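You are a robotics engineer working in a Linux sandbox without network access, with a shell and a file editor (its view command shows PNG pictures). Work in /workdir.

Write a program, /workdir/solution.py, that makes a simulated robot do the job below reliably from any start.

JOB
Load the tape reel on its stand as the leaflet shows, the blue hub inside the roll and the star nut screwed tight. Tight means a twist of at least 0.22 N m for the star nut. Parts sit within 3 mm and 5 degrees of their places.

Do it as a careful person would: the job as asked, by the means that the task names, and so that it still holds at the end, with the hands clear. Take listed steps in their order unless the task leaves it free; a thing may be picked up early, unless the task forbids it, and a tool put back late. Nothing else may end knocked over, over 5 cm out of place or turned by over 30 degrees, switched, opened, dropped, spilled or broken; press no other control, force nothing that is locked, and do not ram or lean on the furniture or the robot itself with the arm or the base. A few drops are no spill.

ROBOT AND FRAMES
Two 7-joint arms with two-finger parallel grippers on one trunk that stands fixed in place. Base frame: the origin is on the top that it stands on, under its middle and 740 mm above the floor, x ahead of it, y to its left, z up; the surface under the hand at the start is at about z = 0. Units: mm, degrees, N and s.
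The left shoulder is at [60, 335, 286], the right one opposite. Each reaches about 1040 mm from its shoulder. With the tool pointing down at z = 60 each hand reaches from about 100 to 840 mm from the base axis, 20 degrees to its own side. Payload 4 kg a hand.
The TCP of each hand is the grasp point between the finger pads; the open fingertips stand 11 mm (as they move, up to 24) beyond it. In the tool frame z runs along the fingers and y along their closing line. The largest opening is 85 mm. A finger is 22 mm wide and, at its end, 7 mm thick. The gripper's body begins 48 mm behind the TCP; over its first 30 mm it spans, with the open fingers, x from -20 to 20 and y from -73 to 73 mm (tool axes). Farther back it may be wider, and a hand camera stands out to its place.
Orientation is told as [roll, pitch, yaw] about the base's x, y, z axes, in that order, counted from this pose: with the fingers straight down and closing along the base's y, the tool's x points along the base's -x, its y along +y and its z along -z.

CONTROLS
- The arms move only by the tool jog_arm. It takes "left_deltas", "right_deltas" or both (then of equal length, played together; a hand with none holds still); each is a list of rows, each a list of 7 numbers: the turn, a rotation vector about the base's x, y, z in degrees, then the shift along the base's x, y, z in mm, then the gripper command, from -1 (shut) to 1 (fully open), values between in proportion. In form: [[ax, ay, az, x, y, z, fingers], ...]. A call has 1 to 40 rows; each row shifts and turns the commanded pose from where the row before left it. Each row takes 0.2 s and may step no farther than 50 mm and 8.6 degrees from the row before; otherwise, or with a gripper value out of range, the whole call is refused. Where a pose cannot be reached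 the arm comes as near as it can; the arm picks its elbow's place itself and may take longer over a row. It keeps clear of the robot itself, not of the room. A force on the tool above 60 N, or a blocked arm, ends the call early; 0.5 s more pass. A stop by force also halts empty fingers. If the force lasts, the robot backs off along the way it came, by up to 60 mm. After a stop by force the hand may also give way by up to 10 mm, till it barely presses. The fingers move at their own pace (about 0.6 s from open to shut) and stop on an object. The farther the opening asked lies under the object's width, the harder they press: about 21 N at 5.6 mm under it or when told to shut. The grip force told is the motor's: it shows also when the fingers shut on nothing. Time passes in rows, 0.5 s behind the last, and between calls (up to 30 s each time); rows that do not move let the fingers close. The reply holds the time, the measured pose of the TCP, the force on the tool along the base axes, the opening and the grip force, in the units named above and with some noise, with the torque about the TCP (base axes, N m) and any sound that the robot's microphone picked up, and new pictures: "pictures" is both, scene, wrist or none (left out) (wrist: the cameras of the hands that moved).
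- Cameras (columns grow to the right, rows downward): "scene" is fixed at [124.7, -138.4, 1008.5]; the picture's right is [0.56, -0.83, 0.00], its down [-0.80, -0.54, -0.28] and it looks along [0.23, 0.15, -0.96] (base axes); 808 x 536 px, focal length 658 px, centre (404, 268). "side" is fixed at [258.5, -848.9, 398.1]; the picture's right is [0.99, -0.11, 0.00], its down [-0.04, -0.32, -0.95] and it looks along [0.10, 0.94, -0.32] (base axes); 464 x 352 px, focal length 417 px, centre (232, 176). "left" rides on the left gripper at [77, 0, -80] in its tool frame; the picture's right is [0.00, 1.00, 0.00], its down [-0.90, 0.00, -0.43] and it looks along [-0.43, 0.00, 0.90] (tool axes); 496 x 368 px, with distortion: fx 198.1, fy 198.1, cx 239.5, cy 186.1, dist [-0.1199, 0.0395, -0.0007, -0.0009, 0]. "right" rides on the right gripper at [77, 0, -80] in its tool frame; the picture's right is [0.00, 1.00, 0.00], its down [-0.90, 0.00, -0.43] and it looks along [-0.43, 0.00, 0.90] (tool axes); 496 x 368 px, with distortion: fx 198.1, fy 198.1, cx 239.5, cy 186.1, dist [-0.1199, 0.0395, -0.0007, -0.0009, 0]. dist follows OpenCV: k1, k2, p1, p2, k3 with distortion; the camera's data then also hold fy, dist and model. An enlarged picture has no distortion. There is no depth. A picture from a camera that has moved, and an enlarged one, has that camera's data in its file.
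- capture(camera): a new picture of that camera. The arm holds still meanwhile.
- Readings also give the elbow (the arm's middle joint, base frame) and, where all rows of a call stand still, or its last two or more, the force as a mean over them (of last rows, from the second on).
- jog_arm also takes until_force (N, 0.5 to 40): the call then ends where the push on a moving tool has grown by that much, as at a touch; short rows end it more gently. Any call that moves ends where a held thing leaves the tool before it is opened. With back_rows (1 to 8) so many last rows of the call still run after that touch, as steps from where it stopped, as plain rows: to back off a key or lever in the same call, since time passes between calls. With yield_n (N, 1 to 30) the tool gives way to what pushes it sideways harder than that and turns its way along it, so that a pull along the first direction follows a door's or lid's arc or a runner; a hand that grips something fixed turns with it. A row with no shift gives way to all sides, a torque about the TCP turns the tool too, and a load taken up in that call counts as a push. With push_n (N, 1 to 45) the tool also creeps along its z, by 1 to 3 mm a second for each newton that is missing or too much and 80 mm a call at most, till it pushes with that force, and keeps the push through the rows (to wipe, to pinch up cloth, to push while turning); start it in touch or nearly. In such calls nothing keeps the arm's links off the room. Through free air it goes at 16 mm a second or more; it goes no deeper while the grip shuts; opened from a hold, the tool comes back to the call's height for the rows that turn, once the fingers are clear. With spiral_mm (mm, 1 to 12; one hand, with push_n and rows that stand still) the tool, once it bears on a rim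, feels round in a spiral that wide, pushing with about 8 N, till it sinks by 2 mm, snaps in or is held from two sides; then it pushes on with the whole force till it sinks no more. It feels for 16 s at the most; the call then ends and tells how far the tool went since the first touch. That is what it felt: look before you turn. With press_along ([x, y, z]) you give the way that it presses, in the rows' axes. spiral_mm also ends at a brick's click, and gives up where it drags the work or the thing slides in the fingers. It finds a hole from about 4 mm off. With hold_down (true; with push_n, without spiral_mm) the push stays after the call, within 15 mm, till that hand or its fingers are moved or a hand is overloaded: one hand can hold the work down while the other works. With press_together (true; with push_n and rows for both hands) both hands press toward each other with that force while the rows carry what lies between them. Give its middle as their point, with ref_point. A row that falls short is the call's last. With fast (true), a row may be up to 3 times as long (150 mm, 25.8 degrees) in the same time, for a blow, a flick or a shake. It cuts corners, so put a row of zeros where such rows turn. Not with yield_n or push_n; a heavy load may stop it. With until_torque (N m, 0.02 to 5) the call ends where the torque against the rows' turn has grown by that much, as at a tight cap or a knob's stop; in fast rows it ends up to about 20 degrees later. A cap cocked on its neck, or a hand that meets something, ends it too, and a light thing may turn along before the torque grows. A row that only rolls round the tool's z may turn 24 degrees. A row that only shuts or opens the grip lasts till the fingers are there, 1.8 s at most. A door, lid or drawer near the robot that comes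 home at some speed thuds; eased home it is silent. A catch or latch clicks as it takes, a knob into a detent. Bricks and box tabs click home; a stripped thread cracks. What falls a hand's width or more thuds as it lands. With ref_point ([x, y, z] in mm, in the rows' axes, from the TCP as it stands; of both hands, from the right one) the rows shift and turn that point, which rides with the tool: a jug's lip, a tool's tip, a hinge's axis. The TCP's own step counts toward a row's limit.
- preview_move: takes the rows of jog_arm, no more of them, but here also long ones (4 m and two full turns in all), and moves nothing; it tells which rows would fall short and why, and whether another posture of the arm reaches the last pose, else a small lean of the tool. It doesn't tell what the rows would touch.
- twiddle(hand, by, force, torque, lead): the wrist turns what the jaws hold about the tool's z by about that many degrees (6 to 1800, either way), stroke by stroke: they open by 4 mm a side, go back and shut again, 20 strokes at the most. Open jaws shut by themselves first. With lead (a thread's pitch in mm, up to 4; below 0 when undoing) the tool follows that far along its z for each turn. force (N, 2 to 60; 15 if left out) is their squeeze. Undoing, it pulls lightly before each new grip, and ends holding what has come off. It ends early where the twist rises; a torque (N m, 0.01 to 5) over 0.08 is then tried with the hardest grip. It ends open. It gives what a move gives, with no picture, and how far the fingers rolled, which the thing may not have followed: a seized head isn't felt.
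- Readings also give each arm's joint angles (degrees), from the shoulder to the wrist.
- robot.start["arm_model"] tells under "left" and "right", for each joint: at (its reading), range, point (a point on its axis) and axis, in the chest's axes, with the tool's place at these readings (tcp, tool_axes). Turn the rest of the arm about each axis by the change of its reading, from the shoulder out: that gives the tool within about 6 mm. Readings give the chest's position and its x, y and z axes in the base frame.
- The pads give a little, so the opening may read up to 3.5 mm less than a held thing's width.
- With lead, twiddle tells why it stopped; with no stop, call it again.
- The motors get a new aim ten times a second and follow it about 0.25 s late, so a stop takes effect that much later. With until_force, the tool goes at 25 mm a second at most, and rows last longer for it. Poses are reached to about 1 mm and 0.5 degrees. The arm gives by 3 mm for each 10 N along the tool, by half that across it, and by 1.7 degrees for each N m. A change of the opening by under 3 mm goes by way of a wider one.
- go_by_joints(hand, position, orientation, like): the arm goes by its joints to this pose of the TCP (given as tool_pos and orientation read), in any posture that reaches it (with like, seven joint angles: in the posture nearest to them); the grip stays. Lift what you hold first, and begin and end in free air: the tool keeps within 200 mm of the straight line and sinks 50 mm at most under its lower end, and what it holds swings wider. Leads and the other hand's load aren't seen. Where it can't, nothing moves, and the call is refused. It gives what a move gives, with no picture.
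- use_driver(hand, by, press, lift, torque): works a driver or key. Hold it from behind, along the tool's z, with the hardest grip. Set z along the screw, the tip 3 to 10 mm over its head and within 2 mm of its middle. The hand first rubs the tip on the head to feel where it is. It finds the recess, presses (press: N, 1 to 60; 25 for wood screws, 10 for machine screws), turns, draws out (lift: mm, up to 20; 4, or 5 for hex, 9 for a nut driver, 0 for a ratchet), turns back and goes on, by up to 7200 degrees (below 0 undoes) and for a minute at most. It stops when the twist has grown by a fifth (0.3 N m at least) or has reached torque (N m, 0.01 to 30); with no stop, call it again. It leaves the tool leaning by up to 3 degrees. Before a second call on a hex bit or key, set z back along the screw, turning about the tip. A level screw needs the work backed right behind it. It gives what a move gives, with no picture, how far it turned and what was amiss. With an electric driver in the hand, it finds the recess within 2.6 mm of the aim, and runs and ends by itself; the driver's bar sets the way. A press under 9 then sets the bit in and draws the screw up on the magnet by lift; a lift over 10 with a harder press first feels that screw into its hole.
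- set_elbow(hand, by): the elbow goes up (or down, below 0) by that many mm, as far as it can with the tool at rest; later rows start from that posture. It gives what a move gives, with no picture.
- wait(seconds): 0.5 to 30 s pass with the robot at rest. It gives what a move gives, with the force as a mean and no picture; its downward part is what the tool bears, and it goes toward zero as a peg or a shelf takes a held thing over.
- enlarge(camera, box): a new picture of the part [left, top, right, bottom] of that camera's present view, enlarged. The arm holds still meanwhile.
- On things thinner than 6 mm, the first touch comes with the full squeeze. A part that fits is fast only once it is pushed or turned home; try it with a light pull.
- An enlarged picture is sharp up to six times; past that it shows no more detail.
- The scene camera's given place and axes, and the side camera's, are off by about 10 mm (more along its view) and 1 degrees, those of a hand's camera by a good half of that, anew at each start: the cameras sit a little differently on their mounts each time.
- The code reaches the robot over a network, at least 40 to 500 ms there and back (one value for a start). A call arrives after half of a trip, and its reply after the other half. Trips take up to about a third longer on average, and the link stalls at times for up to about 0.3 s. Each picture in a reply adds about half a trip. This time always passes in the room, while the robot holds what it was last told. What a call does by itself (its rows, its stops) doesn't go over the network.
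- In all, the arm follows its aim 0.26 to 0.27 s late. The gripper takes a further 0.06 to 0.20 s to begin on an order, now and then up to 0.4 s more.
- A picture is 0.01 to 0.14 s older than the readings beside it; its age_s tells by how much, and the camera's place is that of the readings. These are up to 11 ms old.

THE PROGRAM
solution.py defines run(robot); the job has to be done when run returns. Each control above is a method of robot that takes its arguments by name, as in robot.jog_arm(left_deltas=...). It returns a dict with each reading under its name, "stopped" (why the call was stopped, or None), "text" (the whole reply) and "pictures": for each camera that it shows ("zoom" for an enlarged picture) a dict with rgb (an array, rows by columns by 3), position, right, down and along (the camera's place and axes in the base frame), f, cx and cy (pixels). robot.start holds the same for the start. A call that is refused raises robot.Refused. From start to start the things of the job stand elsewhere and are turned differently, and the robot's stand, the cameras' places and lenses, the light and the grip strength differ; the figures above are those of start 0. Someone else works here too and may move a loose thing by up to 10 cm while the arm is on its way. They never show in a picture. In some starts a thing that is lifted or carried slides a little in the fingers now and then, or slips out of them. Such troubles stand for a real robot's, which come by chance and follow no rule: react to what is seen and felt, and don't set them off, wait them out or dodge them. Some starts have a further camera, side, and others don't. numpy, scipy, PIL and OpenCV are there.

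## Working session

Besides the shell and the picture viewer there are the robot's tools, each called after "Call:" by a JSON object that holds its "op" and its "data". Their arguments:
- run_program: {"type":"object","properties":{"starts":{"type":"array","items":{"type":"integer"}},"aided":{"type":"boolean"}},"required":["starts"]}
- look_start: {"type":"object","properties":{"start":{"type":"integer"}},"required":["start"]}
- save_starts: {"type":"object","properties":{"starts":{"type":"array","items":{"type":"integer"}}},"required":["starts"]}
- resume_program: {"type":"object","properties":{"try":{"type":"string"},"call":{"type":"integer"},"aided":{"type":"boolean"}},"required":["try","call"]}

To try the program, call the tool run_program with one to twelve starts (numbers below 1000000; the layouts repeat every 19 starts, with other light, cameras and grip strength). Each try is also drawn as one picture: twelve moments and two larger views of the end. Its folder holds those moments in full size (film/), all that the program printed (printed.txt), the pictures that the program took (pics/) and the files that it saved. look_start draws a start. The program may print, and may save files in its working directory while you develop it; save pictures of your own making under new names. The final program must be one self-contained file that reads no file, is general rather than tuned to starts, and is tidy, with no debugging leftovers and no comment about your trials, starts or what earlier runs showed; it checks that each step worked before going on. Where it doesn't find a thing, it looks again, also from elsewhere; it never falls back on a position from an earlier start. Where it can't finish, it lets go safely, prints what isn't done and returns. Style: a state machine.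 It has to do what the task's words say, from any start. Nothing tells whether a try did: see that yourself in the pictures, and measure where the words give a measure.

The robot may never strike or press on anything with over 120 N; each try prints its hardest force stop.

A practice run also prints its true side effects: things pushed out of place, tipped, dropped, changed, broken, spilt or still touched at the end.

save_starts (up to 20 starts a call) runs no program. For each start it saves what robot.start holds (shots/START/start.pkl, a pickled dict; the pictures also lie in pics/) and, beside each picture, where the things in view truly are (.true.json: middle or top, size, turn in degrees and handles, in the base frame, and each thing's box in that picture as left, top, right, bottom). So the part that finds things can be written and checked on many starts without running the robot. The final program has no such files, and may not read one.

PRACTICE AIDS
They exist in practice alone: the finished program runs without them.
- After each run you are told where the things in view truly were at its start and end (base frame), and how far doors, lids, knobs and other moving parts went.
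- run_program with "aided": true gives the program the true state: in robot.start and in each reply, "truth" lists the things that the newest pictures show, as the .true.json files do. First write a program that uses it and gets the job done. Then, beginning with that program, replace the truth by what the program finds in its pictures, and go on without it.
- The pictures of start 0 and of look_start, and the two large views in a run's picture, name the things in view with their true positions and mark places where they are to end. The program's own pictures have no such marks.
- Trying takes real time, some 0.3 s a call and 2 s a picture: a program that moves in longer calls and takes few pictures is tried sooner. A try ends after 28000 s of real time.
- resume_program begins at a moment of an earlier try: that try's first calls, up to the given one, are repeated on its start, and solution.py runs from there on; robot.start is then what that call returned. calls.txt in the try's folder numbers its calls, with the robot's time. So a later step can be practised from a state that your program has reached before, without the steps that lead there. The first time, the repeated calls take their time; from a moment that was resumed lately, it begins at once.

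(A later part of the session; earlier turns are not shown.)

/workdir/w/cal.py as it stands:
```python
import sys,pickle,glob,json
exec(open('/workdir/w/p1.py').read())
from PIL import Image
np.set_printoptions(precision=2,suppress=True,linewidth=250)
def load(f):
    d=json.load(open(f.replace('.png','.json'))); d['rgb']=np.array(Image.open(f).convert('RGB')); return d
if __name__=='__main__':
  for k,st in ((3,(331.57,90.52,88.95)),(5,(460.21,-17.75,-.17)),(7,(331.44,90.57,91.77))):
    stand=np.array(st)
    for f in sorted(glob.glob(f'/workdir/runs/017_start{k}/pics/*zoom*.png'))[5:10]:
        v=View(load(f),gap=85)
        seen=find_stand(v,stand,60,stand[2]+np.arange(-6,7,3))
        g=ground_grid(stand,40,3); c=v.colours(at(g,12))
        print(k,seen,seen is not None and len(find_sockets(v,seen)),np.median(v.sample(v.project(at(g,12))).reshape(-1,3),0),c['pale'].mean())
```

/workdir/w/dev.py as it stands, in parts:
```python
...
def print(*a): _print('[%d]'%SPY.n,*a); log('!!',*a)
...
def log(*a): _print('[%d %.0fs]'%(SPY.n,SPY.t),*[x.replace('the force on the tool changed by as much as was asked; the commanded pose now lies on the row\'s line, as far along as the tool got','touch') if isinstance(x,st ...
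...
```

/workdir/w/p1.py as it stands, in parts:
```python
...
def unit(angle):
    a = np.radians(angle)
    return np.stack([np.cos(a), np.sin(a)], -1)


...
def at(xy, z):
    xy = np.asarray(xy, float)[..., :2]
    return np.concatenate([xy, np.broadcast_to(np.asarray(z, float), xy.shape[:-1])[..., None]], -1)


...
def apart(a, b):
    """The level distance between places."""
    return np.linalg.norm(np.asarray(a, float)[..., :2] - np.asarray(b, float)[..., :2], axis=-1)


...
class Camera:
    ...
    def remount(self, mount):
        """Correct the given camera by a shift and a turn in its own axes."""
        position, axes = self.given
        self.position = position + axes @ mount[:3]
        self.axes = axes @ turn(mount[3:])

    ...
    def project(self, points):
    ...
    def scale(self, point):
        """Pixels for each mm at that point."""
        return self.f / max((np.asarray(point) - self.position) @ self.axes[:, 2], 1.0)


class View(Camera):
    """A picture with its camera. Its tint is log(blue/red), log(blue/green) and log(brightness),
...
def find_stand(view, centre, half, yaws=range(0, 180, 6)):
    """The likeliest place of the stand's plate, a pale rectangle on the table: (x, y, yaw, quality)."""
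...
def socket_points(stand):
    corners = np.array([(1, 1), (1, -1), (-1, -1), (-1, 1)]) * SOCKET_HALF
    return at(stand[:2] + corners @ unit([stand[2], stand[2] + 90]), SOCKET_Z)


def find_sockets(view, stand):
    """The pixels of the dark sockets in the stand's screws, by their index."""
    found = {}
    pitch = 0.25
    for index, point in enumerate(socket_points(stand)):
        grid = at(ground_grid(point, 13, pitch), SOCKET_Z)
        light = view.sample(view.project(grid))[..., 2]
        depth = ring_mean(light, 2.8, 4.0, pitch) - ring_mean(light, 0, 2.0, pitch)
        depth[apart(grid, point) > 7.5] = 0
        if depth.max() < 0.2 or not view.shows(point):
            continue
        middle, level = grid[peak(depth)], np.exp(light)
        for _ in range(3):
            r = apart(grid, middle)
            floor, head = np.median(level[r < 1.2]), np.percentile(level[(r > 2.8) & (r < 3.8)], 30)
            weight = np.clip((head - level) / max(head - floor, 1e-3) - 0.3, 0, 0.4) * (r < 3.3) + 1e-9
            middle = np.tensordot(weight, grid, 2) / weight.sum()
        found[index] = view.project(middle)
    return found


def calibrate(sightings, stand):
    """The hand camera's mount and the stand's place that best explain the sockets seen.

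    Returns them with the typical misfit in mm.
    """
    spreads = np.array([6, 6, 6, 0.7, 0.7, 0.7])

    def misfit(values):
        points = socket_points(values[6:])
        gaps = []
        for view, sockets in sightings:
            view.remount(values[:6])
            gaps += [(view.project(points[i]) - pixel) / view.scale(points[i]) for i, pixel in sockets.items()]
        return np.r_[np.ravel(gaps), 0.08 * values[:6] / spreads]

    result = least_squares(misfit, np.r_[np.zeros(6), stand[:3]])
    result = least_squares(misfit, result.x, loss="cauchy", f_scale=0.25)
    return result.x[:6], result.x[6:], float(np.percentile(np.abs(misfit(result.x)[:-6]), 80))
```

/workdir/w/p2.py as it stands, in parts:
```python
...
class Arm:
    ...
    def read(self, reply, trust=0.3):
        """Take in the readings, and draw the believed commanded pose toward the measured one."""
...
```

View /workdir/w/t.png

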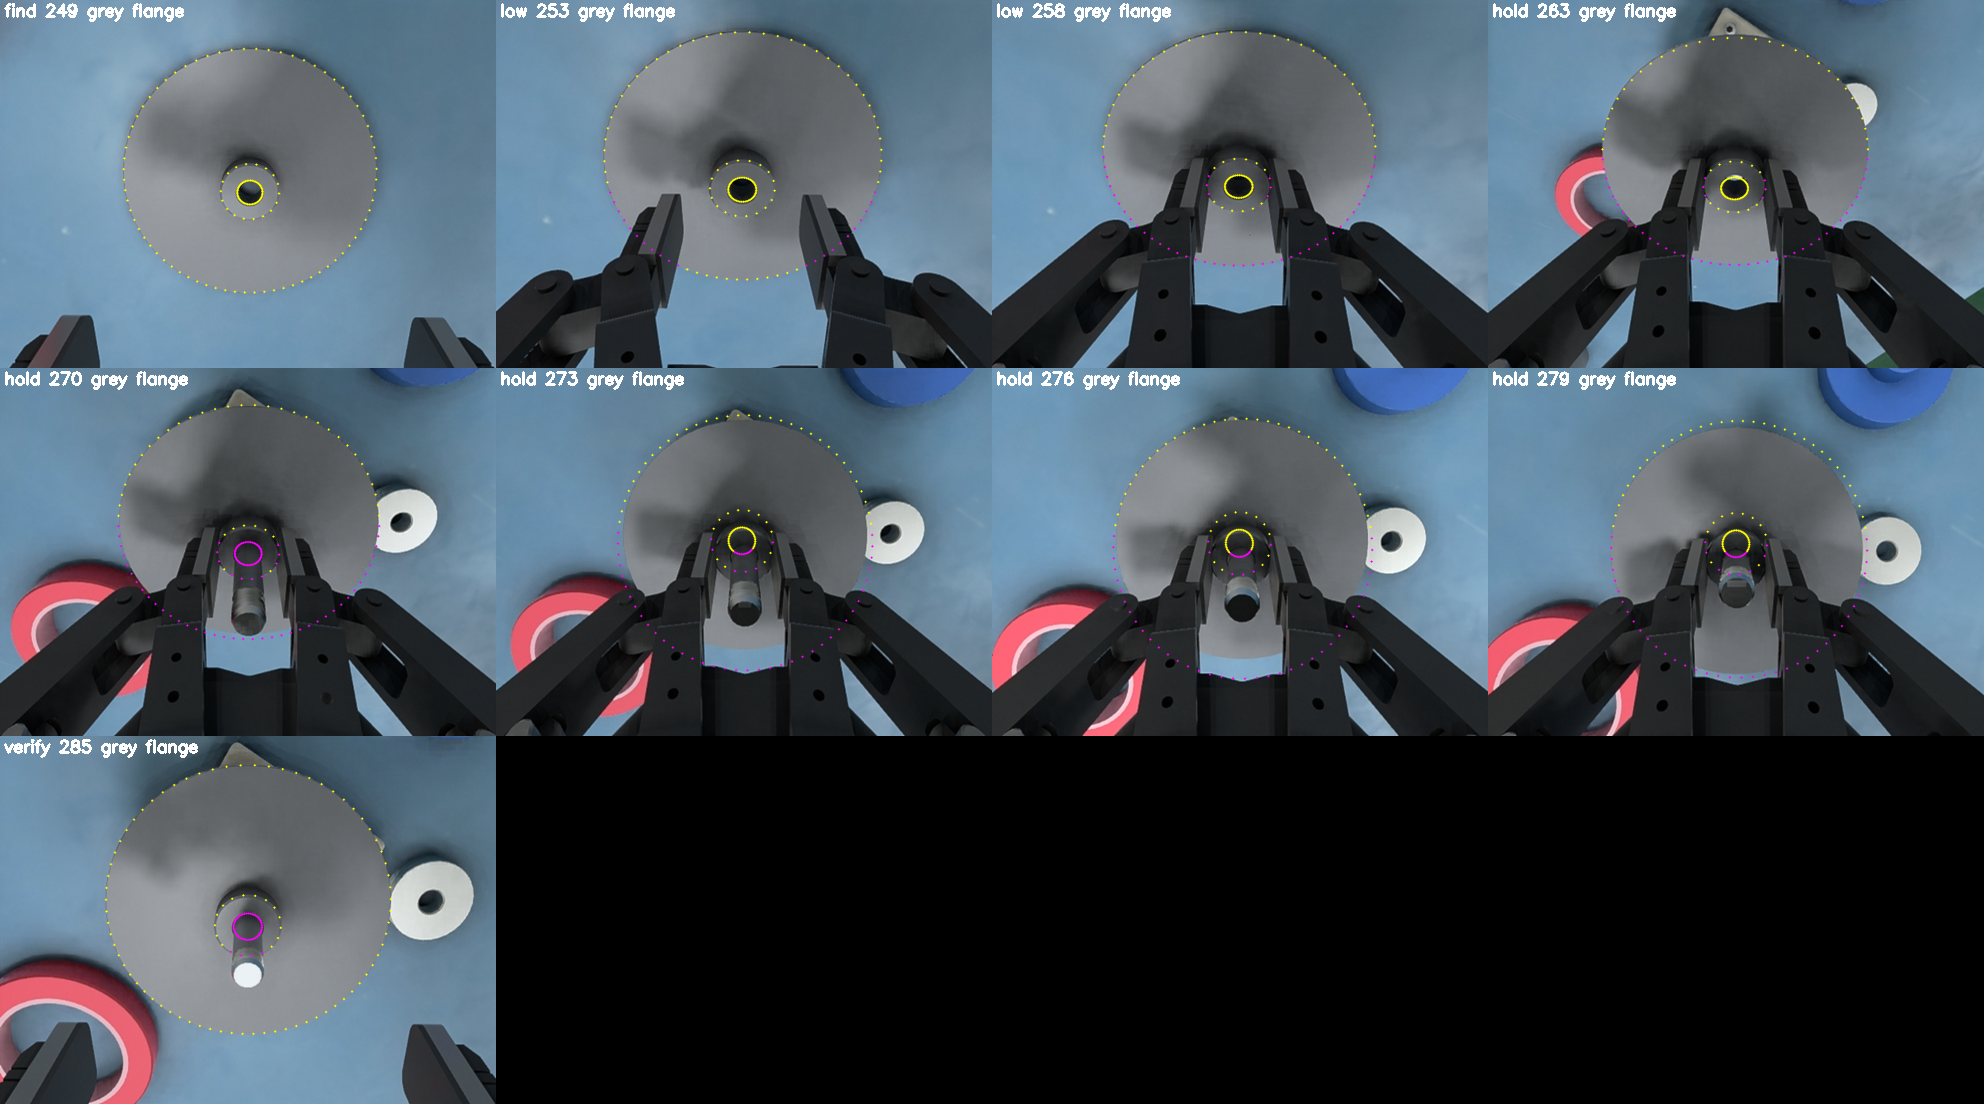

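```bash
cd /workdir && python - <<'E'
p=open('w/p1.py').read()
i=p.index('def calibrate(')
p=p[:i]+'''def calibrate(views, stand):
    """The hand camera's mount and the stand's place that best explain the sockets in some pictures.

    Each fit tells better where to look for the sockets. Returns the last one with its typical misfit in mm.
    """
    spreads = np.array([6, 6, 6, 0.7, 0.7, 0.7])

    def misfit(values, sightings):
        points = socket_points(values[6:])
        gaps = [np.zeros(2)]
        for view, sockets in sightings:
            view.remount(values[:6])
            gaps += [(view.project(points[i]) - pixel) / view.scale(points[i]) for i, pixel in sockets.items()]
        return np.r_[np.ravel(gaps), 0.08 * values[:6] / spreads]

    values = np.r_[np.zeros(6), stand[:3]]
    for count, reach in ((2, 7.5), (len(views), 7.5), (len(views), 3.5)):
        sightings = []
        for view in views[:count]:
            view.remount(values[:6])
            guess = values[6:] if reach < 5 else find_stand(view, values[6:], 30, values[8] + np.arange(-4, 5, 2))
            sightings.append((view, find_sockets(view, guess, reach)))
        for loss in ("soft_l1", "cauchy"):
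            values = least_squares(misfit, values, loss=loss, f_scale=0.25, args=(sightings,)).x
    gaps = np.abs(misfit(values, sightings)[:-6])
    return values[:6], values[6:], float(np.percentile(gaps, 80)) if len(gaps) > 28 else np.inf
'''
p=p.replace('def find_sockets(view, stand):','def find_sockets(view, stand, reach):').replace('depth[apart(grid, point) > 7.5] = 0','depth[apart(grid, point) > reach] = 0')
p=p.replace('''"""The pixels of the dark sockets in the stand's screws, by their index."""''','''"""The pixels of the dark sockets within reach of where the stand's screws should be, by their index."""''')
open('w/p1.py','w').write(p)
E
cat > w/cal3.py <<'E'
exec(open('/workdir/w/cal.py').read().split("if __name__")[0])
import re,time
for d in sorted(glob.glob('/workdir/runs/'+sys.argv[1]+'*')):
    txt=open(d+'/log.txt').read() if glob.glob(d+'/log.txt') else open(d+'/printed.txt').read()
    ms=re.findall(r'calibrated (\w+) \[(.*?)\] \[(.*?)\] (\S+)',txt)
    fs=sorted(glob.glob(d+'/pics/*zoom*.png'))
    for k,m in enumerate(ms):
        st=np.array(m[2].split(),float); t=time.time()
        V=[View(load(f),gap=85) for f in fs[5*k:5*k+5]]
        seen=find_stand(V[0],st+(9,-7,0),60,st[2]+2+np.arange(-6,7,3))
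        mount,fit,mis=calibrate(V,seen)
        print(d[-8:],m[0],mount,fit,round(mis,2),'| old',m[1],m[3],round(time.time()-t,1))
E
python w/cal3.py 020
```

```text
_start10 right [-7.58  0.78 -5.44 -0.23  0.2   0.2 ] [539.3   17.98  -0.17] 0.21 | old -7.73  0.85 -5.5  -0.22  0.24  0.17 0.22 2.3
_start10 left [-2.89 -5.27  5.21  0.88 -0.26 -0.08] [539.36  17.95   0.06] 0.17 | old -2.88 -5.26  5.21  0.88 -0.26 -0.08 0.17 2.4
_start11 right [-5.18  2.04  5.63  0.34 -0.01 -0.79] [331.84  90.78  90.86] 0.13 | old -5.17  2.04  5.62  0.34 -0.01 -0.78 0.14 2.3
_start11 left [-1.08 -6.16 -2.61  0.39 -1.41  2.65] [331.55  90.57  87.43] 0.07 | old -1.11 -6.16 -2.61  0.39 -1.4   2.63 0.07 2.6
_start15 right [-8.42 -0.95 -2.66  0.39  0.36  0.17] [460.08 -17.22   0.52] 0.13 | old -8.42 -0.95 -2.66  0.39  0.36  0.17 0.13 2.0
_start15 left [-6.66  0.05 11.42  0.38  0.02 -0.02] [460.21 -17.12   0.28] 0.13 | old -6.84 -0.03 11.52  0.36  0.06 -0.13 0.12 2.3
_start16 right [ -4.02   4.93 -15.18  -0.2    0.47  -2.18] [460.28 -18.1    2.15] 0.12 | old  -3.69   4.81 -15.21  -0.22   0.38  -2.07 1.56 2.3
_start16 right [ -0.62   4.47 -15.15  -0.28  -0.6   -0.33] [460.6  -18.37   0.05] 0.1 | old   0.28   4.42 -14.9   -0.28  -0.87   0.07 0.79 2.3
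_start16 right [ -0.03   4.28 -15.2   -0.37  -0.8   -0.05] [460.48 -18.19  -0.27] 0.17 | old   0.48   4.92 -14.88  -0.39  -0.83   0.05 1.55 1.9
_start16 right [  0.07   4.11 -15.01  -0.38  -0.84   0.14] [460.7  -18.23  -0.48] 0.12 | old   0.74   3.91 -15.    -0.44  -1.05   0.48 0.43 2.5
_start16 right [  0.11   4.29 -15.14  -0.37  -0.83   0.02] [460.68 -18.15  -0.35] 0.08 | old   0.18   4.24 -15.23  -0.39  -0.85   0.09 1.58 2.3
_start16 right [  0.34   3.98 -15.08  -0.44  -0.95   0.5 ] [460.62 -18.26  -0.86] 0.1 | old   0.61   4.02 -15.09  -0.46  -1.05   0.67 1.53 2.9
_start16 right [ -0.52   4.53 -15.06  -0.33  -0.64  -0.26] [460.63 -18.22  -0.03] 0.14 | old   0.13   4.41 -15.    -0.35  -0.83   0.03 0.97 2.5
_start16 right [ -0.42   4.61 -15.13  -0.29  -0.7   -0.07] [460.56 -18.31  -0.24] 0.15 | old   0.16   4.4  -15.09  -0.35  -0.9    0.26 1.92 2.1
_start16 right [ -0.55   4.16 -15.17  -0.36  -0.64  -0.19] [460.57 -18.23  -0.11] 0.1 | old   0.2    4.05 -14.91  -0.37  -0.87   0.12 1.06 2.5
_start16 right [ -1.86   4.62 -15.28  -0.26  -0.25  -0.75] [460.46 -18.27   0.56] 0.12 | old  -1.49   4.41 -15.45  -0.31  -0.37  -0.53 0.21 2.3
_start16 left [-2.44  1.7   9.96 -0.12 -0.28  0.14] [460.68 -18.27   0.09] 0.11 | old -2.43  1.7   9.96 -0.12 -0.28  0.15 0.11 2.5
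_start17 right [-1.08  3.08  4.94  0.1  -0.33 -0.22] [459.72 -18.98  -0.34] 0.2 | old -1.09  3.08  4.94  0.1  -0.33 -0.22 0.2 2.1
_start17 left [ -5.48   0.95 -11.51  -0.72   0.14  -0.72] [459.78 -19.12   0.93] 0.13 | old  -5.5    0.99 -11.47  -0.71   0.14  -0.69 0.13 2.1
_start19 right [ 5.15  4.07  5.98 -0.77  0.66 -0.63] [ 331.99 -109.38   90.94] 0.08 | old  5.15  4.08  5.98 -0.77  0.66 -0.63 0.09 2.8
_start19 left [ 3.02  1.29  1.15 -0.1   0.75 -1.93] [ 331.92 -109.14   92.12] 0.07 | old  3.02  1.29  1.15 -0.1   0.75 -1.92 0.07 2.3
_start20 right [ 3.46  1.36  2.42 -0.12  0.27 -0.41] [331.47 189.64  90.46] 0.09 | old  3.46  1.36  2.42 -0.12  0.27 -0.42 0.09 2.0
_start20 left [ 3.44 -6.78 -5.37 -0.06 -0.09 -0.24] [331.24 189.68  90.97] 0.11 | old  3.46 -6.78 -5.37 -0.06 -0.09 -0.23 0.11 2.4
_start21 right [ 8.87  4.03 -6.56  0.27 -0.13 -0.2 ] [459.2  -18.18  -0.43] 0.1 | old  8.87  4.02 -6.56  0.27 -0.14 -0.19 0.1 2.1
_start21 left [ 0.78  2.49 -0.33 -0.85 -0.18 -0.44] [458.99 -18.28   0.09] 0.13 | old  0.78  2.49 -0.33 -0.85 -0.18 -0.45 0.14 2.3
0_start3 right [ 6.38  2.23  6.86  0.02  0.08 -0.74] [331.84  90.38  90.78] 0.13 | old  6.4   2.23  6.86  0.02  0.08 -0.73 0.14 2.3
0_start3 left [ -3.88  -0.24 -13.17   0.5    0.62  -2.26] [331.82  90.72  92.33] 0.1 | old  -3.89  -0.25 -13.17   0.5    0.63  -2.26 0.1 2.0
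0_start5 right [-3.93 -3.17  9.25  0.21 -0.52 -0.68] [460.17 -17.55   0.63] 0.15 | old -3.93 -3.17  9.25  0.21 -0.52 -0.68 0.15 2.2
0_start5 left [-3.99  6.59 -6.81  0.03 -0.46 -0.92] [460.52 -17.52   0.84] 0.11 | old -3.98  6.59 -6.81  0.03 -0.46 -0.91 0.12 2.3
0_start7 right [-2.95 -1.14 -6.16  0.02 -0.55 -0.44] [331.57  90.62  90.3 ] 0.1 | old -2.94 -1.13 -6.16  0.02 -0.55 -0.43 0.1 2.5
0_start7 left [ -4.4   -2.09 -14.34   0.13   0.33   0.1 ] [331.52  90.72  90.44] 0.11 | old  -4.4   -2.1  -14.34   0.13   0.33   0.1  0.11 2.2
0_start9 right [ 5.34  1.32 -2.93  0.09 -0.72  0.72] [282.21 139.42  88.66] 0.09 | old  5.34  1.32 -2.94  0.09 -0.72  0.72 0.09 2.4
0_start9 left [ 0.41 -5.39  2.97 -0.08  0.12  0.83] [282.28 139.27  88.98] 0.11 | old  0.4  -5.39  2.97 -0.08  0.12  0.82 0.11 2.2
```

```bash
cd /workdir && cat > w/st.py <<'E'
exec(open('/workdir/w/cal.py').read().split("if __name__")[0])
fs=sorted(glob.glob('/workdir/runs/020_start19/pics/*zoom*.png'))[:5]
V=[View(load(f),gap=85) for f in fs]
mount,st,mis=calibrate(V,np.array([332,-109,91.]))
ims=[]
for v in V[1:5:2]:
    v.remount(mount); im=cv2.resize(v.picture['rgb'],None,fx=2,fy=2,interpolation=cv2.INTER_CUBIC)
    for r,z,c in ((24,30,(255,0,0)),(24,12,(0,255,0)),(20,30,(255,255,0))):
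        for x in v.project(at(st[:2]+r*unit(np.arange(0,360,6)),z)): cv2.circle(im,tuple(int(round(a*16)) for a in (x+.5)*2-.5),20,c,-1,cv2.LINE_AA,4)
    ims.append(im)
Image.fromarray(np.hstack(ims)).save('/workdir/w/t.png')
E
python w/st.py
```

```text
(no output)
```

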